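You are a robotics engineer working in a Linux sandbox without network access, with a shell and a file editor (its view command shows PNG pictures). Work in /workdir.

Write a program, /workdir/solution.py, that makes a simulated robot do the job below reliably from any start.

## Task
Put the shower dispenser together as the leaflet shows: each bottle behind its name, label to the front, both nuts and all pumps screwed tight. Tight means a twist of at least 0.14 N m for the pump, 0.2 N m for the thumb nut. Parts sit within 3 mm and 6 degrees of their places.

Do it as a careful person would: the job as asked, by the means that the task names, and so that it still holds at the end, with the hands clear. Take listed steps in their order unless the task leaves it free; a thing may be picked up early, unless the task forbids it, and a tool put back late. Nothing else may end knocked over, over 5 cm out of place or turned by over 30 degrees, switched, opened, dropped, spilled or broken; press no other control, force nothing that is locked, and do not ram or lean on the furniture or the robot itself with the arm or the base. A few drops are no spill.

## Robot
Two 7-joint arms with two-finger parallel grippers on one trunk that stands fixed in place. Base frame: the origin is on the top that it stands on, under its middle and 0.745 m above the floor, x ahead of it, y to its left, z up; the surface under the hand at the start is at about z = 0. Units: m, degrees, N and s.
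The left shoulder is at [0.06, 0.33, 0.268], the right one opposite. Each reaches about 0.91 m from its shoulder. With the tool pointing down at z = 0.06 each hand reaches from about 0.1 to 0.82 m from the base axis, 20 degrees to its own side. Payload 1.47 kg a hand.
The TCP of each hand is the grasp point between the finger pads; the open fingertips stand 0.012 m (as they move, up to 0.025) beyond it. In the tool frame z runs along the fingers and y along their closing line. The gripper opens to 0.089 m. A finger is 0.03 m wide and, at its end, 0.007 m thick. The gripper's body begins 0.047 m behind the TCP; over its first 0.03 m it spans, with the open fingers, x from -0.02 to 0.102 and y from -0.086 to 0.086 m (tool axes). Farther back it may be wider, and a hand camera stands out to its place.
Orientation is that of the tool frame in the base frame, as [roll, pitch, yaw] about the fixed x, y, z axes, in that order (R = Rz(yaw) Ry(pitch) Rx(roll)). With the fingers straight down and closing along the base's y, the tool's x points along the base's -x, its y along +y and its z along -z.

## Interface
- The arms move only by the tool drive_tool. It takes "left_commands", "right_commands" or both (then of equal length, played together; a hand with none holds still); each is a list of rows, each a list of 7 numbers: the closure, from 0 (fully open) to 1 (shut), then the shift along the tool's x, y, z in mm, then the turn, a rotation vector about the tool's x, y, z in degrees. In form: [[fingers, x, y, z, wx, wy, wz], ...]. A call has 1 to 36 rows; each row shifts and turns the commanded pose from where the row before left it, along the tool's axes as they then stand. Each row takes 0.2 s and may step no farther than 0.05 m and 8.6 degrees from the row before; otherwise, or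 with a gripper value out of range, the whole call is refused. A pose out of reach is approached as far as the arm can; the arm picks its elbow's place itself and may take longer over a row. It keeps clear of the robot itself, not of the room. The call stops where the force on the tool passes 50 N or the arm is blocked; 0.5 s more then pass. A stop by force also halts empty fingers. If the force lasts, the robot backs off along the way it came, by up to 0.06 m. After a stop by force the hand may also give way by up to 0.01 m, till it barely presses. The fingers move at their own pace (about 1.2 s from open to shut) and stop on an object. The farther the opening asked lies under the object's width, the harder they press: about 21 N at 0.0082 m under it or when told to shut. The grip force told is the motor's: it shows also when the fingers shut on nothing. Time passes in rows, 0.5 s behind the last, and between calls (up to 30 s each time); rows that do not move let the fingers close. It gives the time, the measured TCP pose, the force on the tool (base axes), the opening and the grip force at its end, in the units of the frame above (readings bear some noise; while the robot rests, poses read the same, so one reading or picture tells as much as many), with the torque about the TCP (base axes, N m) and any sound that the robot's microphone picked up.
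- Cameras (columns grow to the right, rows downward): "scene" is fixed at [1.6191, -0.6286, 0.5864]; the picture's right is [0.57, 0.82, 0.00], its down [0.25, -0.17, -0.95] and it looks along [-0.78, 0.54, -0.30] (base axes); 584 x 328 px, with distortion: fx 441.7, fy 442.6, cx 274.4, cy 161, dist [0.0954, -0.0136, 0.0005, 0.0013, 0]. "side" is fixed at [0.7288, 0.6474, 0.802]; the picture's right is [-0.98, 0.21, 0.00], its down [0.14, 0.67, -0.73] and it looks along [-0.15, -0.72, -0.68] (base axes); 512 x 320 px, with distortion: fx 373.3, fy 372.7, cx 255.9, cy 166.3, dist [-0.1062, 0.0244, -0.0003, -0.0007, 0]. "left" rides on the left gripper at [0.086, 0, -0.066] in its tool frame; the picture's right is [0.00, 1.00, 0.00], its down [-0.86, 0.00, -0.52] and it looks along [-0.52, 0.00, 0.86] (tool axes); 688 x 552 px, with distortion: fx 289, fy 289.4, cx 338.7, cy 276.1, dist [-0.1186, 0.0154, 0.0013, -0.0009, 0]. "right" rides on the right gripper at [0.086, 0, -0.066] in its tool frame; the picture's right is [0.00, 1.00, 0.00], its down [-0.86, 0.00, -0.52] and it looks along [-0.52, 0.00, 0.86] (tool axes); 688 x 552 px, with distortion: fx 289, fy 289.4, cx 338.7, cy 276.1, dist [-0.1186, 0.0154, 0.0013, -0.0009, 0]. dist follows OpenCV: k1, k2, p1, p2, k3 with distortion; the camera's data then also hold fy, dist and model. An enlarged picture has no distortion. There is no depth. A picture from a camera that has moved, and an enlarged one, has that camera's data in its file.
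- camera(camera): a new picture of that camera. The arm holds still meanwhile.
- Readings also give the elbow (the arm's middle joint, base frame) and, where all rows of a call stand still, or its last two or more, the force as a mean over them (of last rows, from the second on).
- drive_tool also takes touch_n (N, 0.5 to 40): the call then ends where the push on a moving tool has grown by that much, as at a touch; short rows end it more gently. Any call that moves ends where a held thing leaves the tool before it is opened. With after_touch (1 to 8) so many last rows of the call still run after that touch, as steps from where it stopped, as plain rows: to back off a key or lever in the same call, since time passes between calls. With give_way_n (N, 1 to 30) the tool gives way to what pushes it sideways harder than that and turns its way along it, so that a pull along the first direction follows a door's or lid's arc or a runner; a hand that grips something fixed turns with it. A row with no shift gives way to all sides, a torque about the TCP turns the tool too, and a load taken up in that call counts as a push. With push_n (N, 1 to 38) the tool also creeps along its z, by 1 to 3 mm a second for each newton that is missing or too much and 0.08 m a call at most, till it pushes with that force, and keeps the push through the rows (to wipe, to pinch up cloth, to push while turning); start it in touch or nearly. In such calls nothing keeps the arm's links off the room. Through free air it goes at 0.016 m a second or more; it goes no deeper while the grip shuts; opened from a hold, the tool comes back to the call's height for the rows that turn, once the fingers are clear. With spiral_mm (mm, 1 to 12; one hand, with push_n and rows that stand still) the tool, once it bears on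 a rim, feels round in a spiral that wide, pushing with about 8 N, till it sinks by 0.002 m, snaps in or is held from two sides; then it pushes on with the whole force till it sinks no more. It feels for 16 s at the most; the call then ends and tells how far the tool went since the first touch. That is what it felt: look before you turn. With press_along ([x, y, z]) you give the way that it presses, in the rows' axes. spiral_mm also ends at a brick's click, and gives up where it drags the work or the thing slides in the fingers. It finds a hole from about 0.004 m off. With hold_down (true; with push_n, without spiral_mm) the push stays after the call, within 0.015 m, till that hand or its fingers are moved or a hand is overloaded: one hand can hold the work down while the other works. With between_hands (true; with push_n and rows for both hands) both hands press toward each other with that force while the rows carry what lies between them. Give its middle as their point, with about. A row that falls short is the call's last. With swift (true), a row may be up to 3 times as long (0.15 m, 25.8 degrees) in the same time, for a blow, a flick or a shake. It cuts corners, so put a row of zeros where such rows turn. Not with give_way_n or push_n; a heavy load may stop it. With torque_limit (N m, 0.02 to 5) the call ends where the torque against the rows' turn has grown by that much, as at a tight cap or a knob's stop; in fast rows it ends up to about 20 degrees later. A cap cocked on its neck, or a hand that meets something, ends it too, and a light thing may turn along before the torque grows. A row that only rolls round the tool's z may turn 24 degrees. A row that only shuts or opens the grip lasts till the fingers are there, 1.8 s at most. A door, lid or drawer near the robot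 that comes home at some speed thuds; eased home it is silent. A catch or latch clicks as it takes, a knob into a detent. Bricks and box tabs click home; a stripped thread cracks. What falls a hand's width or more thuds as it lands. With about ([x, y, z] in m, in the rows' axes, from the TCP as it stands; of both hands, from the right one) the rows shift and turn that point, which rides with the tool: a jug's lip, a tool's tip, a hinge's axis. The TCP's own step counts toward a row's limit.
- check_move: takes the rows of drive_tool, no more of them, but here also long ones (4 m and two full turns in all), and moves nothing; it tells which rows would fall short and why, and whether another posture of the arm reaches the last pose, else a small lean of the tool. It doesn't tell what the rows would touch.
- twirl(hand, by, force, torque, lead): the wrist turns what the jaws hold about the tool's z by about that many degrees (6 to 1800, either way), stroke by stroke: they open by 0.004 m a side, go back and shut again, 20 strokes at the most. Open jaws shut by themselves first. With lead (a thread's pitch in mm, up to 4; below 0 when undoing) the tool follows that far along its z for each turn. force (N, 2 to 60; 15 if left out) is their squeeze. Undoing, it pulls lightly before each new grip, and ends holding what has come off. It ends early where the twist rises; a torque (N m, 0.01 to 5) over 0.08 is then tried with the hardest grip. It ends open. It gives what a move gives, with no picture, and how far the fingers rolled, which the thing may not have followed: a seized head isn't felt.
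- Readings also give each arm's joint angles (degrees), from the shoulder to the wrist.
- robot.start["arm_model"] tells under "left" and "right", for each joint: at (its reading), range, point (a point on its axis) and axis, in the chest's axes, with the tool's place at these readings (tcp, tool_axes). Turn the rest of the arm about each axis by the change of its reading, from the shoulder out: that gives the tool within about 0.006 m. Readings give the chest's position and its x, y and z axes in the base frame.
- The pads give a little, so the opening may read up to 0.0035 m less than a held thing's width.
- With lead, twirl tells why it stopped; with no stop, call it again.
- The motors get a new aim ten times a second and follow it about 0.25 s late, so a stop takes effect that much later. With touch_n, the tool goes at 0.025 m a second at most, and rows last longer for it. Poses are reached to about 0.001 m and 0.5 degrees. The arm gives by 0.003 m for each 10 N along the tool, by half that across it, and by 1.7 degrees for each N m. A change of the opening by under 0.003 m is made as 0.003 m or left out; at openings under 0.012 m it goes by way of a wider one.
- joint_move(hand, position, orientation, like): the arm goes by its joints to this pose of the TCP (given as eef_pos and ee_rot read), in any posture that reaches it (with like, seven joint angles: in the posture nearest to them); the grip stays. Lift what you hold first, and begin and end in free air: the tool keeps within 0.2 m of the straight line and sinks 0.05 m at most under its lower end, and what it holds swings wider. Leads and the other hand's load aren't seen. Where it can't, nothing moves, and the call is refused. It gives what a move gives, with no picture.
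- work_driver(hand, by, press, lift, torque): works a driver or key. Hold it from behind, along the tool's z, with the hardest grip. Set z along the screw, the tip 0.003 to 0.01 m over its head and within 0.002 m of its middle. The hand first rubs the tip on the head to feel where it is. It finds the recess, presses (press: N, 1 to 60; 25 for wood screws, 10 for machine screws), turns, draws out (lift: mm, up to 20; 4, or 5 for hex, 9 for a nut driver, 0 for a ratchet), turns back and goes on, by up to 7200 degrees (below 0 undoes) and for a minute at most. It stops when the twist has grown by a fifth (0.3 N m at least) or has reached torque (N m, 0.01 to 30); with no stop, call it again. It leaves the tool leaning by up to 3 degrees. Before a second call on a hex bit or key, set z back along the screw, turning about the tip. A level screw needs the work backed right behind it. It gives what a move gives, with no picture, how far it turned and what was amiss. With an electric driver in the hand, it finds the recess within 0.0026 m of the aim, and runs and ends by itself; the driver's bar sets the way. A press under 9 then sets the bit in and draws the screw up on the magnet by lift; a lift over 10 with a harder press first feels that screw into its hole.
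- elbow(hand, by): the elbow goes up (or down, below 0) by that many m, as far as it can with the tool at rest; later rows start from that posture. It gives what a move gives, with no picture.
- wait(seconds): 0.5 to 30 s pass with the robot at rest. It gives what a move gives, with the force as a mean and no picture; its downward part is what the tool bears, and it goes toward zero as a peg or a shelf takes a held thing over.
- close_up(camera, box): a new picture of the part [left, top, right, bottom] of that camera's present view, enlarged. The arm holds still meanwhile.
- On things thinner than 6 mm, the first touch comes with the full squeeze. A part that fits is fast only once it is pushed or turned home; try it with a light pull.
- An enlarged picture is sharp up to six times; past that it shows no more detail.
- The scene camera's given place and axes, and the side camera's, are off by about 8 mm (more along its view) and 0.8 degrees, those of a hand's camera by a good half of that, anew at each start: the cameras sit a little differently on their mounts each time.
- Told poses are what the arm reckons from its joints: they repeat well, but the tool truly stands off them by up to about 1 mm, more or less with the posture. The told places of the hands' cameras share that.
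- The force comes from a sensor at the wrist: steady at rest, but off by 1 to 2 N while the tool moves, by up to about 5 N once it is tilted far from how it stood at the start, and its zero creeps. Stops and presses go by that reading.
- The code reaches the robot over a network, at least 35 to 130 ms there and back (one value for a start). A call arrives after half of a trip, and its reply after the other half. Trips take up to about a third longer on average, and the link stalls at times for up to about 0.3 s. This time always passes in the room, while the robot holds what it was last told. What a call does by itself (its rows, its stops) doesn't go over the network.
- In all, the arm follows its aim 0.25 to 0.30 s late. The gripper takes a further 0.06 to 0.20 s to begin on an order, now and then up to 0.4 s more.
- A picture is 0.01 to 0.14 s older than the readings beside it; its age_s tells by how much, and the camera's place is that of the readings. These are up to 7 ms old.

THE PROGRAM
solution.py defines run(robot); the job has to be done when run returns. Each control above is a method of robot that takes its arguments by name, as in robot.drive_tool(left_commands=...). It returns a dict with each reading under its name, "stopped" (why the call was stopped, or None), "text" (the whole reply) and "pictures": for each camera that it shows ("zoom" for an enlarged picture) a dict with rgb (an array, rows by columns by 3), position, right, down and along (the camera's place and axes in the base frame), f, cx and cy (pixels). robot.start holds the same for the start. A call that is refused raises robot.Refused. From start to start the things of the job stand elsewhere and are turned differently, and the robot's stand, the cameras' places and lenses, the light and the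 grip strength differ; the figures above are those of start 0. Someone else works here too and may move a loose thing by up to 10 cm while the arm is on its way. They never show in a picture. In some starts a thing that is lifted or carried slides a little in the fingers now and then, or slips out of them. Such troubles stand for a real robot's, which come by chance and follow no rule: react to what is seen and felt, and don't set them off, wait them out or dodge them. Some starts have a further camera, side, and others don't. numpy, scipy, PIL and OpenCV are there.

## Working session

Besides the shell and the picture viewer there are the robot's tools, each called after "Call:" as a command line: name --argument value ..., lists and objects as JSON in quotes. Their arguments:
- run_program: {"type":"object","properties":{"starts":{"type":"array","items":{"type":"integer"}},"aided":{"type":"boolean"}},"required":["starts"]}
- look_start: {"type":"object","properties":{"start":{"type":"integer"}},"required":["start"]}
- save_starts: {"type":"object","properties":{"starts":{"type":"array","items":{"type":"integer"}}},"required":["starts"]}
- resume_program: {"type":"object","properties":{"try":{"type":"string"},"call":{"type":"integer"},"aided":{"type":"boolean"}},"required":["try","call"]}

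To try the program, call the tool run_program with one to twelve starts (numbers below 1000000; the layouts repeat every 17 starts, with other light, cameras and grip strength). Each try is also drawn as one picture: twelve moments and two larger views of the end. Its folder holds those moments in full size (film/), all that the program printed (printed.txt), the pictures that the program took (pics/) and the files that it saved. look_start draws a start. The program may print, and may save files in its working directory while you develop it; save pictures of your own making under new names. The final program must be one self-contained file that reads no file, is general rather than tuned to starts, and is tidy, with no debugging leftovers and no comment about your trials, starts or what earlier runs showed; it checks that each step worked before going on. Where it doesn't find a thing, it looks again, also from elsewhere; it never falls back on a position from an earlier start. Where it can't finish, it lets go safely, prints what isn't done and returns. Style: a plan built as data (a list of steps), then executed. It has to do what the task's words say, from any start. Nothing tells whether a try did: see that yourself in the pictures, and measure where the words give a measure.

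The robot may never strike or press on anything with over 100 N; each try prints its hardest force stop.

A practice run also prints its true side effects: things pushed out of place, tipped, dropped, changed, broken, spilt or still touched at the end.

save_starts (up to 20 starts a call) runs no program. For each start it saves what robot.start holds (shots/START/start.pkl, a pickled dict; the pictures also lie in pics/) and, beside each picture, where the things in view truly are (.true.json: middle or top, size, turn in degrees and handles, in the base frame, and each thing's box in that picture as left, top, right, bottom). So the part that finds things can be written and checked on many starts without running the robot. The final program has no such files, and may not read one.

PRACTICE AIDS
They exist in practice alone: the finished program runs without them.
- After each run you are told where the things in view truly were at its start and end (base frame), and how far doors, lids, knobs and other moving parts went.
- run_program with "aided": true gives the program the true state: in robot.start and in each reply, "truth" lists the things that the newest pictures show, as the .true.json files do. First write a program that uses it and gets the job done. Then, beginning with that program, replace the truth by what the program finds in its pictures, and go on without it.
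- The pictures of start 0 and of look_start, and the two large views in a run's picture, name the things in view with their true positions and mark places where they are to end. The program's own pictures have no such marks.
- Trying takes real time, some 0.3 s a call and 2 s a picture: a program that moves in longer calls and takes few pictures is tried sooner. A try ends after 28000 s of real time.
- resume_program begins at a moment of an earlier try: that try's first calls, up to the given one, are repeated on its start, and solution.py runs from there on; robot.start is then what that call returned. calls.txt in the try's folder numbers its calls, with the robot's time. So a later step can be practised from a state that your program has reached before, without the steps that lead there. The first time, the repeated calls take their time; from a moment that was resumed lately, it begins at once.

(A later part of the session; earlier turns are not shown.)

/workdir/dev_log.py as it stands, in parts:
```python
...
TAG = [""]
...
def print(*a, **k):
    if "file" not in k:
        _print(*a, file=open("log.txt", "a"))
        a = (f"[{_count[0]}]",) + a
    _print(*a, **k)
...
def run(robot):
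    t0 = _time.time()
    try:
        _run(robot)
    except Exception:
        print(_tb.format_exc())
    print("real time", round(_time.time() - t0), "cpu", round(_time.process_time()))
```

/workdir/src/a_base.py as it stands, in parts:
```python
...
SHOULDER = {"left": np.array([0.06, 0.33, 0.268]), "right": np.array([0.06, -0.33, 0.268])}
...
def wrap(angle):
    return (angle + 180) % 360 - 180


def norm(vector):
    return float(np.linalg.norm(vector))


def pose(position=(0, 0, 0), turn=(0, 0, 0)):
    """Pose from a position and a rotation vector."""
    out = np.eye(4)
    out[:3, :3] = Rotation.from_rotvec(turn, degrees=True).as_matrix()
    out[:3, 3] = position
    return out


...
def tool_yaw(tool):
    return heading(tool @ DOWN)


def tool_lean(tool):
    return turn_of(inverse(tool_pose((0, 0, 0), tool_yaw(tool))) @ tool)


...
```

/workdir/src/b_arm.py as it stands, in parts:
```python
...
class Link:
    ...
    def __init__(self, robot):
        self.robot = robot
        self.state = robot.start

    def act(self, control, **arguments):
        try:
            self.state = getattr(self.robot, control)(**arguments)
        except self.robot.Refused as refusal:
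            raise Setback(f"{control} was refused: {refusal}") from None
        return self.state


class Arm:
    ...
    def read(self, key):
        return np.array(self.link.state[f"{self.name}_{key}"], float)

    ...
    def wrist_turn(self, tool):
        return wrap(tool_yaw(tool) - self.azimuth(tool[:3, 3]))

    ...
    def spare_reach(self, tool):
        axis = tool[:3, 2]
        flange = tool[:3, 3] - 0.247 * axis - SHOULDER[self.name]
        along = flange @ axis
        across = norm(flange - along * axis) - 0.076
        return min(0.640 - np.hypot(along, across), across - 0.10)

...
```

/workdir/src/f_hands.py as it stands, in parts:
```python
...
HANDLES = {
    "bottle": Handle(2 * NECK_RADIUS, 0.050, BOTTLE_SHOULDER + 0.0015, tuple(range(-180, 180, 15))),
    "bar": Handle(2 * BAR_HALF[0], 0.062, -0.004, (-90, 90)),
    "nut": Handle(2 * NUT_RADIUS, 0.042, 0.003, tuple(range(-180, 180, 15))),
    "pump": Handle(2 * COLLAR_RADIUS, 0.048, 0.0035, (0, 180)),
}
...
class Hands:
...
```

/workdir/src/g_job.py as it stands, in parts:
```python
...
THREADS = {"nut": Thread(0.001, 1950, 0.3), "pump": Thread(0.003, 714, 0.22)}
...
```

```bash
cd /workdir && python3 - <<'EOF'
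s=open('src/b_arm.py').read()
s=s.replace("self.state = robot.start\n","self.state = dict(robot.start)\n")
s=s.replace("self.state = getattr(self.robot, control)(**arguments)","reply = getattr(self.robot, control)(**arguments)")
s=s.replace("""from None
        return self.state""","""from None
        self.state.update(reply)
        return reply""")
open('src/b_arm.py','w').write(s)
EOF
cat > mock.py <<'EOF'
"""kinematic mock for smoke tests of the job logic (truth bench only)"""
import sys,pickle,json,glob,os,numpy as np
from scipy.spatial.transform import Rotation as Rot
sys.path.insert(0,'/workdir')
import solution as S
class Mock:
    class Refused(Exception): pass
    def __init__(s,n):
        s.start=pickle.load(open(f'/workdir/shots/{n}/start.pkl','rb'))
        th={}
        for f in glob.glob(f'/workdir/shots/{n}/pics/*.true.json'):
            for t in json.load(open(f))['things']: th[(t['name'],tuple(t['centre']))]=t
        s.things=list(th.values()); s.start['truth']=s.things
        s.T={};s.op={};s.t=0;s.j7={};s.turn=0
        for h in('left','right'):
            s.T[h]=S.pose(s.start[h+'_eef_pos'],Rot.from_euler('xyz',s.start[h+'_ee_rot'],degrees=True).as_rotvec(degrees=True)); s.op[h]=.0888
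            s.j7[h]=s.start[h+'_joint angles'][6]
    def reply(s,stopped=None):
        r={'stopped':stopped,'text':'','t':s.t,'pictures':{}}
        for h in s.T:
            p=s.T[h][:3,3]; az=np.degrees(np.arctan2(*(p-S.SHOULDER[h])[1::-1])); sd=1 if h=='left' else -1
            r.update({h+'_eef_pos':np.round(p,4).tolist(),h+'_ee_rot':np.round(Rot.from_matrix(s.T[h][:3,:3]).as_euler('xyz',degrees=True),1).tolist(),h+'_opening':s.op[h],h+'_finger_force':0,h+'_contact_force':[0,0,0],h+'_moment':[0,0,0.0],h+'_joint angles':[0]*6+[s.j7[h]]})
        return r
    def drive_tool(s,left_commands=None,right_commands=None,**k):
        h='left' if left_commands else 'right'; rows=left_commands or right_commands; sd=1 if h=='left' else -1
        m=3 if k.get('swift') else 1
        assert 1<=len(rows)<=36
        for r in rows:
            roll=abs(r[4])+abs(r[5])<1e-9
            if np.linalg.norm(r[1:4])>50*m or np.linalg.norm(r[4:])>max(8.6*m,24*roll): raise s.Refused(str(r))
            s.T[h]=s.T[h]@S.pose(np.array(r[1:4])/1000,r[4:]); s.t+=.2
            p=s.T[h][:3,3]; az=np.degrees(np.arctan2(*(p-S.SHOULDER[h])[1::-1]))
            s.j7[h]+=S.wrap(sd*(S.tool_yaw(s.T[h])-az)-s.j7[h])
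            if abs(s.j7[h])>175: print('J7',h,s.j7[h])
            s.op[h]=.0888*(1-r[0]) if r[0]<1 else (S.HANDLES[s.kind].width)
            if 'torque_limit' in k:
                s.turn+=r[6]
                if s.turn>S.THREADS[s.kind].travel: s.turn=0; return s.reply('torque')
        s.t+=.5
        return s.reply()
    def camera(s,camera): return {'truth':s.things if not S.TAG[0].startswith(('held','placed')) else [],'pictures':{camera:0},'text':''}
    def twirl(s,**k): return s.reply('twist')
os.makedirs('/tmp/mock',exist_ok=True); os.chdir('/tmp/mock')
for n in sys.argv[1:]:
    open('log.txt','w'); m=Mock(n)
    class H(dict):
        def __getitem__(s,k): m.kind=k; return dict.__getitem__(s,k)
    S.HANDLES=H(S.HANDLES)
    ch=S.Hands.choose
    def choose(self,part,goals):
        g=ch(self,part,goals); p=part.frame@g.hold
        print('     ',part.name,g.arm.name,'yaw',round(S.tool_yaw(g.hold)),'lean',S.tool_lean(g.hold).round(),'wrist',round(g.arm.wrist_turn(p)),round(g.arm.wrist_turn(g.goal@g.hold)),'spare %.3f %.3f'%(g.arm.spare_reach(p),g.arm.spare_reach(g.goal@g.hold)))
        return g
    S.Hands.choose=choose
    print('=== start',n); S.run(m); print('sim time',m.t); S.Hands.choose=ch
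EOF
cat src/a_base.py src/b_arm.py src/c_space.py dev_truth_bench.py src/f_hands.py src/g_job.py dev_log.py > solution.py && python3 mock.py 1 6 15 16 | grep -v "hover\|done:"
```

```text
=== start 1
      shampoo bottle right yaw 0 lean [0. 0. 0.] wrist -10 -36 spare 0.181 0.137
      shower gel bottle right yaw 0 lean [0. 0. 0.] wrist -34 -41 spare 0.242 0.094
      hand soap bottle right yaw 0 lean [0. 0. 0.] wrist -4 -46 spare 0.107 0.047
      locking bar left yaw -90 lean [0. 0. 0.] wrist -66 -60 spare 0.066 0.175
      thumb nut 1 left yaw 120 lean [  0. -10.   0.] wrist -54 115 spare 0.191 0.121
[121] thumb nut 1 seats after 1970
      thumb nut 2 left yaw 165 lean [ -0. -10.   0.] wrist -83 -43 spare 0.134 0.180
[171] thumb nut 2 seats after 1970
      pump 1 left yaw 0 lean [0. 0. 0.] wrist 89 30 spare 0.249 0.131
[210] pump 1 seats after 715
      pump 2 left yaw 0 lean [0. 0. 0.] wrist 89 24 spare 0.197 0.167
[265] pump 2 seats after 719
      pump 3 left yaw 0 lean [0. 0. 0.] wrist 89 17 spare 0.125 0.196
[320] pump 3 seats after 717
[340] real time 20 cpu 20
sim time 521.9999999999866
=== start 6
J7 right -180.03509336811857
      shampoo bottle right yaw 0 lean [0. 0. 0.] wrist -76 -91 spare 0.079 0.252
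      shower gel bottle right yaw 15 lean [0. 0. 0.] wrist -78 -76 spare 0.135 0.185
      hand soap bottle right yaw 0 lean [0. 0. 0.] wrist -53 -91 spare 0.055 0.118
      locking bar right yaw 90 lean [0. 0. 0.] wrist 14 -1 spare 0.188 0.187
      thumb nut 1 left yaw -90 lean [0. 0. 0.] wrist -115 10 spare 0.153 0.228
[461] thumb nut 1 seats after 1970
      thumb nut 2 left yaw -60 lean [  0. -10.   0.] wrist -117 10 spare 0.105 0.159
[511] thumb nut 2 seats after 1970
      pump 1 left yaw 0 lean [0. 0. 0.] wrist 54 -3 spare 0.170 0.230
[555] pump 1 seats after 717
      pump 2 left yaw 0 lean [0. 0. 0.] wrist 58 -12 spare 0.109 0.228
[610] pump 2 seats after 718
      pump 3 left yaw 0 lean [ 0. 10.  0.] wrist 62 -20 spare 0.067 0.261
[665] pump 3 seats after 715
[685] real time 26 cpu 46
sim time 528.8999999999875
=== start 15
      shampoo bottle right yaw -15 lean [ 0. 10. -0.] wrist 21 -1 spare 0.113 0.223
      shower gel bottle right yaw 0 lean [0. 0. 0.] wrist 21 6 spare 0.174 0.188
      hand soap bottle right yaw 0 lean [ 0. 20.  0.] wrist 34 -2 spare 0.039 0.256
      locking bar left yaw -90 lean [0. 0. 0.] wrist -19 -4 spare 0.165 0.177
      thumb nut 1 left yaw 150 lean [-0. 30.  0.] wrist -137 12 spare 0.236 0.184
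[806] thumb nut 1 seats after 1970
      thumb nut 2 left yaw -90 lean [0. 0. 0.] wrist 16 -6 spare 0.208 0.225
[856] thumb nut 2 seats after 1970
      pump 1 left yaw 180 lean [0. 0. 0.] wrist -2 -100 spare 0.076 0.102
[895] pump 1 seats after 715
      pump 2 left yaw 180 lean [0. 0. 0.] wrist -18 -100 spare 0.089 0.168
[945] pump 2 seats after 715
      pump 3 left yaw 180 lean [0. 0. 0.] wrist -32 -101 spare 0.122 0.234
[995] pump 3 seats after 714
[1015] real time 27 cpu 72
sim time 513.5999999999854
=== start 16
      shampoo bottle right yaw 0 lean [0. 0. 0.] wrist 7 -22 spare 0.200 0.207
      shower gel bottle right yaw 0 lean [0. 0. 0.] wrist -15 -29 spare 0.237 0.178
      hand soap bottle right yaw 0 lean [0. 0. 0.] wrist 84 -35 spare 0.115 0.142
      locking bar right yaw 90 lean [0. 0. 0.] wrist 67 61 spare 0.070 0.180
      thumb nut 1 right yaw 0 lean [0. 0. 0.] wrist -39 -16 spare 0.053 0.218
[1135] thumb nut 1 seats after 1970
      thumb nut 2 left yaw -180 lean [0. 0. 0.] wrist -30 -13 spare 0.087 0.156
[1186] thumb nut 2 seats after 1970
      pump 1 left yaw 0 lean [ 0. 10.  0.] wrist 109 41 spare 0.230 0.070
[1225] pump 1 seats after 716
      pump 2 left yaw 0 lean [0. 0. 0.] wrist 106 36 spare 0.179 0.082
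[1275] pump 2 seats after 716
      pump 3 left yaw 0 lean [0. 0. 0.] wrist 104 31 spare 0.109 0.125
[1325] pump 3 seats after 715
[1345] real time 10 cpu 82
sim time 508.1999999999852
```

Call:
run_program --starts '[1,6]' --aided true

```text
start 1: the program ran to its end; ended at 100 s after 63 calls; force stops 0; side effects: none; picture: runs/016_start1/film.png
truly, at the start (base frame, m): shampoo bottle middle [0.56, -0.188, 0.075], turned 96.0 degrees; shower gel bottle middle [0.47, -0.13, 0.075], turned 82.0 degrees; hand soap bottle middle [0.65, -0.246, 0.075], turned 94.0 degrees; locking bar middle [0.655, 0.07, 0.024], turned 90.0 degrees; pump middle [0.635, 0.347, 0.091], turned -180.0 degrees; pump middle [0.56, 0.347, 0.091], turned -180.0 degrees; pump middle [0.485, 0.347, 0.091], turned -180.0 degrees; thumb nut middle [0.631, 0.269, 0.017], turned -164.0 degrees; thumb nut middle [0.553, 0.275, 0.017], turned -91.0 degrees; dispenser holder middle [0.515, 0.07, 0.077], turned 90.0 degrees; shower dispenser leaflet middle [0.271, 0.178, 0.133], turned 98.0 degrees; beige work board middle [0.56, 0.07, 0.061], turned 90.0 degrees
truly, at the end (base frame, m): shampoo bottle middle [0.515, -0.001, 0.087], turned 90.0 degrees; shower gel bottle middle [0.515, 0.07, 0.087], turned 90.0 degrees; hand soap bottle middle [0.516, 0.139, 0.087], turned 90.0 degrees; locking bar middle [0.655, 0.07, 0.024], turned 90.0 degrees; pump middle [0.635, 0.347, 0.091], turned 180.0 degrees; pump middle [0.56, 0.347, 0.091], turned 180.0 degrees; pump middle [0.485, 0.347, 0.091], turned 180.0 degrees; thumb nut middle [0.631, 0.269, 0.017], turned -165.0 degrees; thumb nut middle [0.553, 0.275, 0.017], turned -91.0 degrees; dispenser holder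 middle [0.515, 0.07, 0.077], turned 90.0 degrees; beige work board middle [0.56, 0.07, 0.061], turned 90.0 degrees; shower dispenser leaflet middle [0.272, 0.178, 0.133], turned 97.0 degrees
[18] done: survey the bench
[21]    hover shampoo bottle [0.56, -0.188, 0.075] 96.0 0 moved 0.0
[27]    held shampoo bottle [ 1.  -0.4  0.7] 0.0 tilt 0
[32]    placed shampoo bottle [ 0. -1.  0.] 0.0 tilt 0
[32] done: stand the shampoo bottle behind its name
[35]    hover shower gel bottle [0.47, -0.13, 0.075] 82.0 0 moved 0.0
[41]    held shower gel bottle [-0.3 -0.5 -0.2] -0.2 tilt 0
[46]    placed shower gel bottle [0. 0. 0.] 0.0 tilt 0
[46] done: stand the shower gel bottle behind its name
[49]    hover hand soap bottle [0.65, -0.246, 0.075] 94.0 0 moved 0.0
[55]    held hand soap bottle [ 0.9 -0.3  0.5] -0.1 tilt 0
[60]    placed hand soap bottle [ 1. -1.  0.] 0.0 tilt 0
[60] done: stand the hand soap bottle behind its name
[61] lay the bar over the necks: the right hand did not arrive: out of reach
[62] lay the bar over the necks: the right hand did not arrive: out of reach
[63] lay the bar over the necks: the right hand did not arrive: out of reach
[63] NOT DONE: lay the bar over the necks; fit thumb nut 1; screw thumb nut 1 tight; fit thumb nut 2; screw thumb nut 2 tight; fit pump 1; screw pump 1 tight; fit pump 2; screw pump 2 tight; fit pump 3; screw pump 3 tight; look the work over and clear the hands
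[63] real time 94 cpu 3

start 6: the program ran to its end; ended at 681 s after 328 calls; force stops 0; side effects: none; picture: runs/016_start6/film.png
truly, at the start (base frame, m): shampoo bottle middle [0.263, -0.175, 0.075], turned 51.0 degrees; shower gel bottle middle [0.221, -0.064, 0.075], turned 56.0 degrees; hand soap bottle middle [0.286, -0.28, 0.075], turned 49.0 degrees; locking bar middle [0.513, -0.06, 0.024], turned 45.0 degrees; pump middle [0.695, 0.15, 0.091], turned 135.0 degrees; pump middle [0.642, 0.203, 0.091], turned 135.0 degrees; pump middle [0.588, 0.256, 0.091], turned 135.0 degrees; thumb nut middle [0.644, 0.093, 0.017], turned 11.0 degrees; thumb nut middle [0.587, 0.134, 0.017], turned 45.0 degrees; shower dispenser leaflet middle [0.269, 0.297, 0.133], turned 67.0 degrees; dispenser holder middle [0.414, 0.039, 0.077], turned 45.0 degrees; beige work board middle [0.445, 0.007, 0.061], turned 45.0 degrees
truly, at the end (base frame, m): shampoo bottle middle [0.364, -0.011, 0.087], turned 43.0 degrees; shower gel bottle middle [0.413, 0.039, 0.087], turned 43.0 degrees; hand soap bottle middle [0.463, 0.088, 0.087], turned 43.0 degrees; locking bar middle [0.413, 0.039, 0.129], turned 45.0 degrees; pump middle [0.468, 0.083, 0.11], turned 45.0 degrees; pump middle [0.419, 0.034, 0.11], turned 46.0 degrees; pump middle [0.369, -0.016, 0.11], turned 47.0 degrees; thumb nut middle [0.5, 0.125, 0.14], turned 123.0 degrees; thumb nut middle [0.327, -0.047, 0.14], turned 123.0 degrees; shower dispenser leaflet middle [0.269, 0.297, 0.133], turned 67.0 degrees
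] 51.0 0 moved 0.0
[27]    held shampoo bottle [ 0.9 -0.4 -0.3] 0.0 tilt 0
[32]    placed shampoo bottle [ 0.7 -0.   0. ] 0.0 tilt 0
[32] done: stand the shampoo bottle behind its name
[35]    hover shower gel bottle [0.221, -0.064, 0.075] 56.0 0 moved 0.0
[41]    held shower gel bottle [ 0.8 -0.3  0.1] 0.9 tilt 0
[46]    placed shower gel bottle [0. 0. 0.] 1.0 tilt 0
[46] done: stand the shower gel bottle behind its name
[49]    hover hand soap bottle [0.286, -0.28, 0.075] 49.0 0 moved 0.0
[55]    held hand soap bottle [ 0.1 -0.7 -0.4] -0.1 tilt 0
[60]    placed hand soap bottle [0.7 0.  0. ] 0.0 tilt 0
[60] done: stand the hand soap bottle behind its name
[63]    hover locking bar [0.513, -0.06, 0.024] 45.0 0 moved 0.0
[69]    held locking bar [-0.  -0.1  0.4] 0.0 tilt 0
[74]    placed locking bar [0. 0. 0.] 0.0 tilt 0
[74] done: lay the bar over the necks
[78]    hover thumb nut 1 [0.587, 0.134, 0.017] 45.0 0 moved 0.0
[84]    held thumb nut 1 [-0.7  0.8  0.6] 0.1 tilt 0
[89]    placed thumb nut 1 [-0.3  0.7  0.5] 0.0 tilt 0
[89] done: fit thumb nut 1
[125] thumb nut 1 seats after 2175
[129]    placed thumb nut 1 [-0.5  0.6 -0.1] 1.6 tilt 0
[129] done: screw thumb nut 1 tight
[132]    hover thumb nut 2 [0.644, 0.093, 0.017] 11.0 0 moved 0.0
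[138]    held thumb nut 2 [-1.1  0.2  0.2] 0.1 tilt 0
[143]    placed thumb nut 2 [-0.4  0.   0.5] 0.0 tilt 0
[143] done: fit thumb nut 2
[179] thumb nut 2 seats after 2175
[183]    placed thumb nut 2 [-0.4 -0.1 -0.1] 2.7 tilt 0
[183] done: screw thumb nut 2 tight
[186]    hover pump 1 [0.588, 0.256, 0.091] 135.0 0 moved 0.0
[192]    held pump 1 [ 0.6 -1.4 -0. ] -0.1 tilt 0
[199]    placed pump 1 [-0.4 -1.4 -0.2] 0.0 tilt 0
[199] done: fit pump 1
[223] pump 1 seats after 707
[229]    placed pump 1 [-0.7 -0.9 -0.3] -4.7 tilt 0
[229] done: screw pump 1 tight
[232]    hover pump 2 [0.641, 0.203, 0.091] 135.0 0 moved 1.0
[238]    held pump 2 [ 1.1 -1.3  0.6] -0.1 tilt 0
[246]    placed pump 2 [-0.5 -0.7 -0.2] 0.0 tilt 0
[246] done: fit pump 2
[270] pump 2 seats after 707
[276]    placed pump 2 [-0.6 -0.1 -0.3] -5.9 tilt 0
[276] done: screw pump 2 tight
[279]    hover pump 3 [0.695, 0.15, 0.091] 135.0 0 moved 0.0
[285]    held pump 3 [ 0.6  0.2 -0.4] -0.1 tilt 0
[292]    placed pump 3 [-0.6  0.  -0.2] 0.0 tilt 0
[292] done: fit pump 3
[316] pump 3 seats after 707
[323]    placed pump 3 [-0.7 -0.6 -0.3] -6.6 tilt 0
[323] done: screw pump 3 tight
[328] done: look the work over and clear the hands
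[328] real time 857 cpu 28
```

View /workdir/runs/016_start6/film.png

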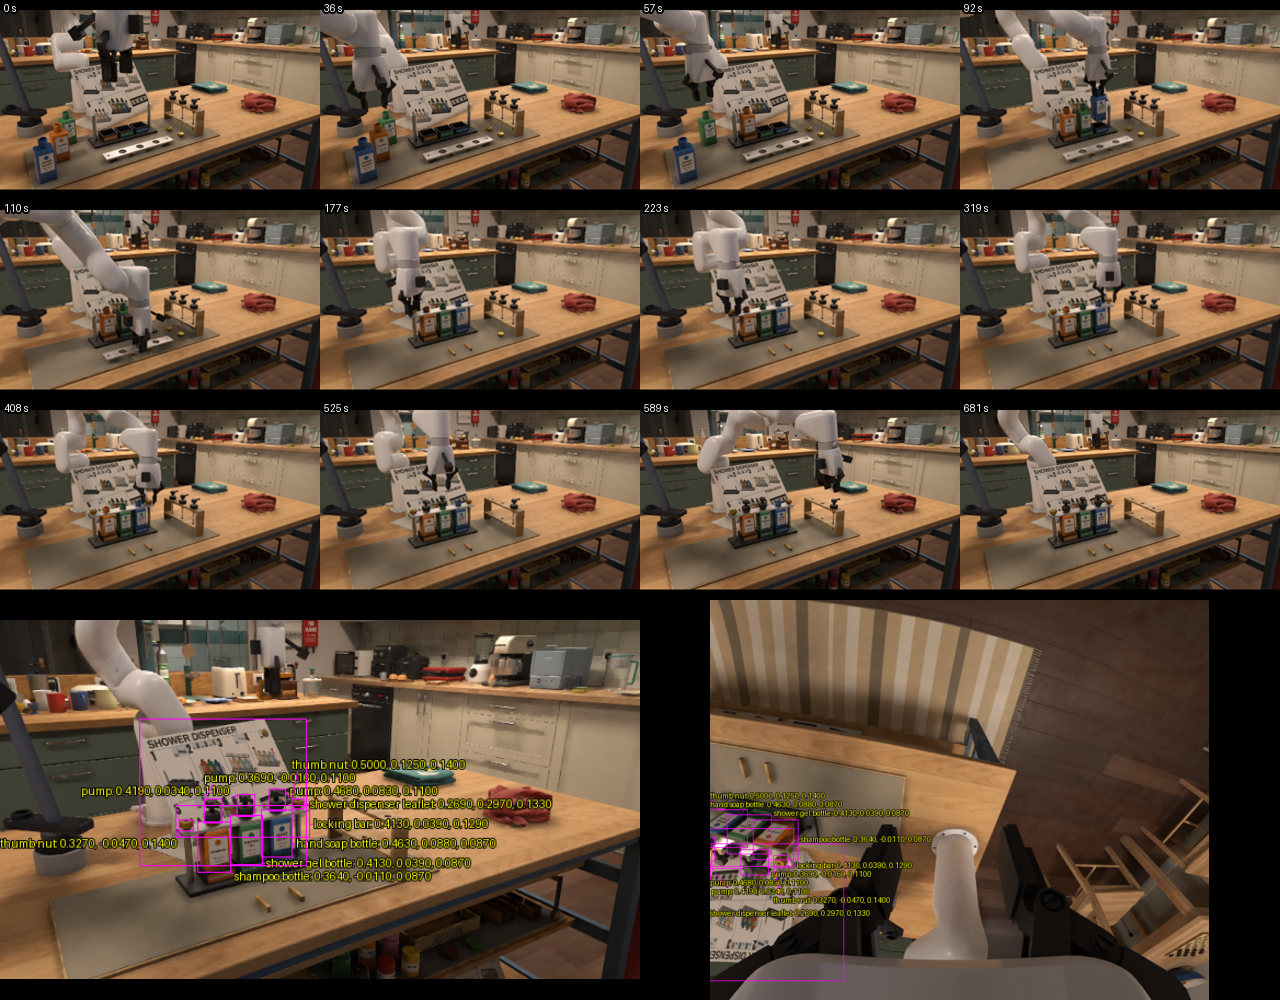

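```bash
cd /workdir && tail -22 runs/016_start1/log.txt | cut -c1-420; echo; sed -n '75,150p' runs/016_start6/log.txt | cut -c1-330
```

```text
50 78 r drive 4  [0.6488, -0.2467, 0.1746] [179.9, 0.3, 3.7] F [0.0, -0.1, 0.1] M [0.02, -0.01, 0.0] op 0.0504 0.0 j [18, -12, 6, 1] 
51 80 r drive 8 {'touch_n': 5.0} [0.6499, -0.2462, 0.1397] [179.9, 0.3, 3.7] F [-0.1, 0.0, 0.0] M [0.0, -0.03, 0.0] op 0.0504 0.1 j [17, -11, 6, 0] 
52 81 r drive 1  [0.65, -0.2461, 0.1395] [180.0, 0.0, 3.7] F [-0.3, -0.3, 0.1] M [0.05, -0.05, 0.0] op 0.0232 23.4 j [17, -11, 6, 0] 
53 83 r drive 4  [0.6496, -0.2463, 0.1703] [180.0, 0.0, 3.7] F [-0.3, -0.1, -0.5] M [0.02, -0.04, -0.01] op 0.0232 22.4 j [17, -11, 6, 1] 
54 89 r drive 27  [0.5131, 0.1394, 0.201] [179.9, 0.0, -0.2] F [0.1, -0.1, -0.2] M [0.02, 0.0, 0.0] op 0.0232 23.3 j [48, -4, 2, 45] 
55 camera right held hand soap bottle
   held hand soap bottle [ 0.9 -0.3  0.5] -0.1 tilt 0
56 90 r drive 4  [0.5154, 0.1397, 0.1831] [179.9, 0.0, -0.3] F [-0.1, -0.3, -0.5] M [0.04, -0.02, 0.01] op 0.0232 22.8 j [48, -4, 2, 45] 
57 94 r drive 13 {'touch_n': 3.0} [0.5155, 0.1396, 0.151] [179.9, 0.0, -0.3] F [-0.3, -0.4, 0.5] M [0.03, -0.01, 0.01] op 0.0232 22.7 j [48, -3, 2, 45] stopped in row 13 (right hand): the force on the tool changed by as much as was asked; the commanded pose now lies on the row's line, as far along as the tool got
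58 95 r drive 1  [0.5155, 0.1395, 0.1509] [179.9, 0.0, -0.3] F [0.0, -0.2, -0.2] M [0.02, -0.01, 0.01] op 0.0356 0.2 j [48, -3, 2, 45] 
59 96 r drive 4  [0.5158, 0.1398, 0.2113] [179.9, 0.0, -0.3] F [-0.4, -0.2, 0.0] M [0.04, -0.07, 0.0] op 0.0356 0.0 j [48, -3, 2, 45] 
60 camera right placed hand soap bottle
   placed hand soap bottle [ 1. -1.  0.] 0.0 tilt 0
done: stand the hand soap bottle behind its name
61 98 r drive 18 {'swift': 1.0} [0.5149, 0.1386, 0.3175] [180.0, -0.1, -0.3] F [0.3, -0.3, -0.5] M [0.05, 0.05, 0.0] op 0.0356 0.0 j [46, -2, 2, 46] right hand out of reach, approached as far as the arm can: row 3 (row 3: the arm is stretched; short by 0.018 m and 0.0 degrees)
lay the bar over the necks: the right hand did not arrive: out of reach
62 99 r drive 15 {'swift': 1.0} [0.5146, 0.1386, 0.3192] [-179.9, -0.1, -0.2] F [-0.1, -0.2, -0.1] M [0.03, -0.02, 0.0] op 0.0356 0.0 j [46, -2, 2, 46] right hand out of reach, approached as far as the arm can: row 1 (row 1: the arm is stretched; short by 0.04 m and 0.0 degrees)
lay the bar over the necks: the right hand did not arrive: out of reach
63 100 r drive 15 {'swift': 1.0} [0.5136, 0.138, 0.3221] [-179.9, -0.1, -0.3] F [-0.3, -0.3, 0.0] M [0.05, -0.05, 0.0] op 0.0356 0.1 j [46, -2, 2, 46] right hand out of reach, approached as far as the arm can: row 1 (row 1: the arm is stretched; short by 0.039 m and 0.0 degrees)
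lay the bar over the necks: the right hand did not arrive: out of reach
NOT DONE: lay the bar over the necks; fit thumb nut 1; screw thumb nut 1 tight; fit thumb nut 2; screw thumb nut 2 tight; fit pump 1; screw pump 1 tight; fit pump 2; screw pump 2 tight; fit pump 3; screw pump 3 tight; look the work over and clear the hands
real time 94 cpu 3

62 camera right hover locking bar
63 camera scene hover locking bar
   hover locking bar [0.513, -0.06, 0.024] 45.0 0 moved 0.0
64 105 r drive 4  [0.5116, -0.06, 0.0748] [-180.0, 0.1, 44.8] F [-0.1, -0.1, -0.1] M [0.01, -0.02, 0.0] op 0.0624 0.1 j [43, -13, 7, -19] 
65 108 r drive 9 {'touch_n': 5.0} [0.5122, -0.0602, 0.0402] [-180.0, 0.1, 44.8] F [-0.2, -0.2, 0.1] M [0.03, -0.03, 0.0] op 0.0624 0.1 j [42, -12, 8, -20] 
66 110 r drive 1  [0.5121, -0.0602, 0.04] [-180.0, 0.1, 44.8] F [0.2, 0.0, 0.2] M [0.04, -0.04, -0.01] op 0.044 24.4 j [42, -12, 8, -20] 
67 111 r drive 4  [0.5117, -0.0606, 0.0694] [179.9, 0.1, 44.8] F [-0.1, -0.3, -1.7] M [0.05, -0.02, 0.0] op 0.044 24.9 j [42, -12, 7, -19] 
68 114 r drive 13  [0.4132, 0.0389, 0.1896] [-180.0, 0.1, 44.8] F [-0.1, -0.2, -1.2] M [0.03, -0.02, 0.0] op 0.044 24.9 j [52, -6, 1, 1] 
69 camera right held locking bar
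   held locking bar [-0.  -0.1  0.4] 0.0 tilt 0
70 116 r drive 2  [0.4132, 0.0391, 0.1765] [-180.0, 0.1, 44.8] F [-0.3, -0.2, -1.5] M [0.03, -0.04, 0.01] op 0.044 24.2 j [52, -6, 1, 1] 
71 119 r drive 13 {'touch_n': 3.0} [0.4129, 0.039, 0.1487] [179.9, 0.1, 44.8] F [-0.3, -0.4, 0.2] M [0.0, 0.0, 0.01] op 0.044 24.1 j [51, -5, 1, 0] stopped in row 12 (right hand): the force on the tool changed by as much as was asked; the commanded pose now lies on the row's line, as far along as the tool got
72 120 r drive 1  [0.4129, 0.039, 0.1486] [179.9, 0.1, 44.8] F [-0.1, -0.3, 0.3] M [0.03, -0.02, 0.01] op 0.0564 0.1 j [51, -5, 1, 0] 
73 121 r drive 4  [0.4135, 0.039, 0.209] [179.9, 0.1, 44.8] F [-0.2, -0.2, 0.1] M [0.03, -0.03, 0.0] op 0.0564 0.1 j [51, -5, 1, 1] 
74 camera right placed locking bar
   placed locking bar [0. 0. 0.] 0.0 tilt 0
done: lay the bar over the necks
75 143 r drive 16 {'swift': 1.0} [0.3313, -0.5002, 0.3608] [179.8, 0.3, -32.3] F [-0.4, -0.2, 0.2] M [0.03, -0.07, 0.01] op 0.0564 0.0 j [18, -33, -20, 22] 
76 148 l drive 18 {'swift': 1.0} [0.5855, 0.1327, 0.1114] [-179.8, 0.0, -135.0] F [0.0, 0.0, -0.2] M [0.01, -0.01, 0.0] op 0.042 0.1 j [12, 10, -5, -111] 
77 camera left hover thumb nut 1
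78 camera scene hover thumb nut 1
   hover thumb nut 1 [0.587, 0.134, 0.017] 45.0 0 moved 0.0
79 149 l drive 4  [0.5874, 0.1341, 0.0708] [180.0, -0.1, -135.0] F [0.1, 0.1, 0.1] M [-0.01, 0.0, 0.0] op 0.042 0.0 j [12, 10, -6, -110] 
80 152 l drive 8 {'touch_n': 5.0} [0.5869, 0.1342, 0.0354] [180.0, -0.1, -135.0] F [0.0, 0.1, 0.0] M [-0.02, -0.01, -0.01] op 0.042 0.0 j [12, 9, -7, -110] 
81 153 l drive 1  [0.5869, 0.1342, 0.0356] [180.0, -0.1, -135.0] F [-0.2, 0.3, 0.4] M [-0.02, 0.0, 0.0] op 0.0248 24.5 j [12, 9, -7, -110] 
82 154 l drive 4  [0.5866, 0.1338, 0.0659] [-179.9, -0.1, -135.0] F [0.0, 0.1, -0.8] M [-0.01, 0.0, -0.01] op 0.0248 25.1 j [11, 10, -7, -110] 
83 159 l drive 19  [0.327, -0.0462, 0.195] [179.9, 0.1, -45.1] F [-0.1, 0.4, -0.7] M [-0.05, -0.01, 0.0] op 0.0248 25.2 j [32, 22, 0, 10] 
84 camera left held thumb nut 1
   held thumb nut 1 [-0.7  0.8  0.6] 0.1 tilt 0
85 161 l drive 4  [0.327, -0.0465, 0.176] [180.0, 0.1, -45.1] F [-0.2, 0.2, -0.6] M [-0.03, -0.03, 0.0] op 0.0248 24.7 j [32, 23, -1, 10] 
86 163 l drive 6 {'touch_n': 3.0} [0.3283, -0.0474, 0.1642] [180.0, 0.1, -45.1] F [0.1, 0.0, 0.2] M [0.01, -0.02, 0.02] op 0.0248 24.7 j [32, 23, -2, 11] stopped in row 6 (left hand): the force on the tool changed by as much as was asked; the commanded pose now lies on the row's line, as far along as the tool got
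87 164 l drive 1  [0.3283, -0.0474, 0.1641] [180.0, 0.1, -45.1] F [0.0, 0.1, 0.1] M [-0.01, 0.0, 0.0] op 0.0372 0.0 j [32, 23, -2, 11] 
88 165 l drive 4  [0.3279, -0.047, 0.2242] [180.0, 0.1, -45.1] F [-0.1, 0.2, -0.4] M [-0.03, -0.03, -0.01] op 0.0372 0.1 j [32, 23, 0, 9] 
89 camera left placed thumb nut 1
   placed thumb nut 1 [-0.3  0.7  0.5] 0.0 tilt 0
done: fit thumb nut 1
90 168 l drive 10 {'swift': 1.0} [0.3267, -0.0471, 0.2097] [179.9, 0.1, 80.5] F [-0.2, -0.1, -0.1] M [0.01, -0.04, 0.0] op 0.0372 0.0 j [30, 24, 0, 135] 
91 171 l drive 11 {'touch_n': 5.0} [0.3271, -0.0472, 0.1643] [179.9, 0.1, 80.4] F [0.0, 0.3, -0.2] M [-0.04, -0.02, 0.01] op 0.0372 0.1 j [31, 24, -2, 136] 
92 172 l drive 1  [0.3273, -0.0472, 0.1644] [179.9, 0.1, 80.4] F [0.7, 0.0, 0.0] M [-0.03, -0.03, 0.0] op 0.0256 25.0 j [31, 24, -2, 136] 
93 176 l drive 14 {'torque_limit': 0.15} [0.3281, -0.0469, 0.1637] [-179.9, 0.1, 170.1] F [2.2, 1.0, 0.0] M [0.04, -0.06, 0.02] op 0.0252 25.0 j [22, 33, -2, -134] 
94 177 l drive 1  [0.327, -0.0471, 0.1636] [-179.9, 0.1, 170.1] F [-0.2, 0.0, -0.3] M [-0.01, -0.03, 0.01] op 0.0372 0.2 j [22, 33, -2, -133] 
95 181 l drive 18 {'swift': 1.0} [0.3272, -0.0471, 0.1632] [179.9, 0.2, 80.4] F [-0.3, -0.1, -0.1] M [0.01, -0.04, 0.0] op 0.0372 0.0 j [31, 24, -2, 136] 
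96 183 l drive 1  [0.3275, -0.0472, 0.1632] [179.9, 0.2, 80.3] F [0.5, -0.2, 0.1] M [-0.01, -0.04, -0.02] op 0.0256 24.9 j [31, 24, -2, 136] 
97 186 l drive 14 {'torque_limit': 0.15} [0.3279, -0.0469, 0.1624] [179.9, 0.0, 170.1] F [2.5, 0.5, -0.2] M [0.07, -0.03, 0.02] op 0.0252 24.7 j [22, 33, -3, -133] 
98 187 l drive 1  [0.3268, -0.0472, 0.1624] [179.9, 0.1, 170.5] F [-0.1, -0.1, -0.2] M [0.01, -0.03, 0.0] op 0.0372 0.1 j [22, 33, -3, -133] 
99 192 l drive 18 {'swift': 1.0} [0.327, -0.047, 0.162] [179.8, 0.1, 80.4] F [-0.1, 0.1, -0.1] M [-0.01, -0.02, 0.0] op 0.0372 0.1 j [31, 24, -2, 136] 
100 193 l drive 1  [0.3277, -0.0472, 0.162] [-179.8, 0.3, 80.3] F [1.0, -0.4, 0.1] M [-0.01, -0.07, 0.0] op 0.0252 25.3 j [31, 24, -1, 136] 
101 197 l drive 14 {'torque_limit': 0.15} [0.3278, -0.0469, 0.1611] [180.0, 0.1, 170.4] F [2.1, 1.5, 1.9] M [0.04, -0.01, 0.03] op 0.0252 25.3 j [22, 33, -3, -133] 
102 198 l drive 1  [0.3271, -0.0472, 0.1609] [180.0, 0.1, 170.4] F [-0.2, -0.1, -0.4] M [0.01, -0.05, 0.0] op 0.0372 0.1 j [22, 33, -3, -133] 
103 202 l drive 18 {'swift': 1.0} [0.3276, -0.0468, 0.1619] [179.8, 0.1, 80.6] F [0.0, -0.1, -0.3] M [0.01, -0.01, 0.0] op 0.0372 0.1 j [31, 24, -2, 136] 
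104 203 l drive 1  [0.3274, -0.0468, 0.1619] [179.9, 0.1, 80.6] F [-0.6, 0.0, -0.1] M [0.02, 0.03, -0.02] op 0.0252 25.1 j [31, 24, -2, 136] 
105 207 l drive 14 {'torque_limit': 0.15} [0.3276, -0.047, 0.1613] [180.0, 0.1, 170.5] F [0.2, 0.0, -0.3] M [0.02, 0.0, 0.0] op 0.0252 25.0 j [22, 33, -3, -133] 
106 208 l drive 1  [0.3276, -0.047, 0.1612] [180.0, 0.1, 170.5] F [0.0, -0.2, -0.3] M [0.03, -0.01, 0.0] op 0.0372 0.2 j [22, 33, -3, -133] 
107 212 l drive 17 {'swift': 1.0} [0.3272, -0.0474, 0.1608] [-179.8, -0.1, 80.2] F [-0.2, 0.0, -0.2] M [-0.01, -0.04, 0.0] op 0.0372 0.0 j [32, 23, -2, 136] 
108 214 l drive 1  [0.3276, -0.0473, 0.1608] [-179.9, -0.1, 80.1] F [0.9, 0.0, -0.3] M [-0.03, 0.0, -0.01] op 0.0252 24.5 j [32, 23, -2, 136] 
109 218 l drive 14 {'torque_limit': 0.15} [0.3281, -0.0469, 0.1599] [179.8, 0.0, 170.4] F [2.3, 0.1, -0.6] M [0.06, -0.09, 0.02] op 0.0252 24.8 j [22, 33, -3, -133] 
110 219 l drive 1  [0.3273, -0.0473, 0.1598] [179.9, -0.5, 170.3] F [-0.1, 0.0, -0.6] M [-0.01, -0.02, 0.0] op 0.0372 0.1 j [22, 33, -2, -133] 
111 223 l drive 18 {'swift': 1.0} [0.3273, -0.0474, 0.1595] [179.9, 0.0, 80.4] F [0.0, -0.2, -0.6] M [0.03, -0.01, 0.0] op 0.0372 0.1 j [32, 23, -2, 137] 
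112 225 l drive 1  [0.3275, -0.0474, 0.1595] [179.9, 0.0, 80.3] F [0.5, -0.1, -0.3] M [0.0, -0.02, -0.01] op 0.0252 24.5 j [32, 23, -2, 136] 
113 228 l drive 14 {'torque_limit': 0.15} [0.3279, -0.0471, 0.1587] [179.9, 0.0, 170.2] F [2.4, 0.1, -0.4] M [0.08, -0.02, 0.03] op 0.0252 25.1 j [22, 33, -3, -133] 
114 230 l drive 1  [0.327, -0.0471, 0.1588] [179.8, 0.0, 170.2] F [-0.1, -0.2, -0.5] M [0.03, -0.03, 0.0] op 0.0372 0.0 j [22, 33, -3, -133] 
115 234 l drive 18 {'swift': 1.0} [0.3274, -0.0473, 0.1594] [179.9, 0.2, 80.5] F [-0.4, -0.1, -0.2] M [0.01, -0.07, 0.0] op 0.0372 0.0 j [32, 23, -2, 136] 
116 236 l drive 1  [0.3272, -0.0474, 0.1594] [179.9, 0.2, 80.4] F [-1.0, -0.3, -0.3] M [0.05, -0.03, -0.01] op 0.0252 24.8 j [32, 23, -2, 136] 
117 239 l drive 14 {'torque_limit': 0.15} [0.3281, -0.047, 0.1586] [-180.0, -0.2, 170.1] F [2.4, 0.7, -0.4] M [0.08, -0.04, 0.01] op 0.0252 25.0 j [22, 33, -3, -133] 
118 240 l drive 1  [0.3271, -0.0473, 0.1586] [-179.8, 0.0, 170.4] F [-0.2, 0.1, -0.3] M [-0.01, -0.03, 0.0] op 0.0372 0.0 j [22, 33, -2, -133] 
119 244 l drive 18 {'swift': 1.0} [0.3271, -0.0472, 0.1583] [-179.9, -0.1, 80.4] F [-0.2, 0.1, -0.2] M [-0.01, -0.04, 0.0] op 0.0372 0.1 j [32, 23, -2, 136] 
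120 246 l drive 1  [0.3275, -0.0473, 0.1584] [-180.0, 0.0, 80.4] F [1.6, -0.6, -0.2] M [-0.01, -0.06, 0.0] op 0.0252 25.1 j [32, 23, -2, 136] 
121 250 l drive 14 {'torque_limit': 0.15} [0.3279, -0.047, 0.1574] [179.8, 0.1, 170.8] F [2.7, 0.3, -0.2] M [-0.01, 0.0, 0.1] op 0.0252 24.9 j [22, 33, -3, -132] 
122 251 l drive 1  [0.3271, -0.0473, 0.1576] [179.8, 0.1, 170.7] F [-0.1, -0.4, -0.3] M [0.05, -0.02, 0.0] op 0.0372 0.0 j [22, 33, -3, -132] 
123 255 l drive 17 {'swift': 1.0} [0.3273, -0.047, 0.1586] [180.0, 0.3, 80.4] F [-0.3, -0.2, -0.1] M [0.03, -0.05, 0.0] op 0.0372 0.1 j [32, 23, -2, 136] 
124 256 l drive 1  [0.3274, -0.0469, 0.1585] [180.0, 0.3, 80.5] F [0.4, 0.0, -0.1] M [-0.01, -0.04, 0.07] op 0.0252 24.6 j [32, 23, -2, 136] 
125 258 l drive 14 {'torque_limit': 0.15} [0.3273, -0.047, 0.1584] [-180.0, 0.3, 65.8] F [0.4, 0.0, -0.2] M [-0.02, -0.06, -0.32] op 0.0252 24.2 j [32, 23, -2, 122] stopped in row 3 (left hand): the torque grew by the amount asked; the commanded pose is now the measured one
thumb nut 1 seats after 2175
126 274 l twirl 0 {'by': 90.0, 'force': 15.0, 'torque': 0.3, 'lead': 1.0} [0.3276, -0.0469, 0.1573] [179.7, 0.2, -28.5] F [-0.2, -0.1, -0.3] M [0.02, -0.04, 0.0] op 0.038 0.0 j [28, 27, -2, 27] fingers rolled: 90.0 | strokes: 3
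127 275 l drive 1  [0.3276, -0.0469, 0.1572] [179.7, 0.2, -28.5] F [-0.1, 0.0, -0.4] M [0.0, -0.02, 0.0] op 0.038 0.1 j [28, 27, -2, 27] 
128 276 l drive 4  [0.3273, -0.0471, 0.2184] [179.7, 0.2, -28.5] F [-0.1, -0.1, -0.3] M [0.01, -0.02, 0.0] op 0.038 0.1 j [28, 27, 1, 26] 
```

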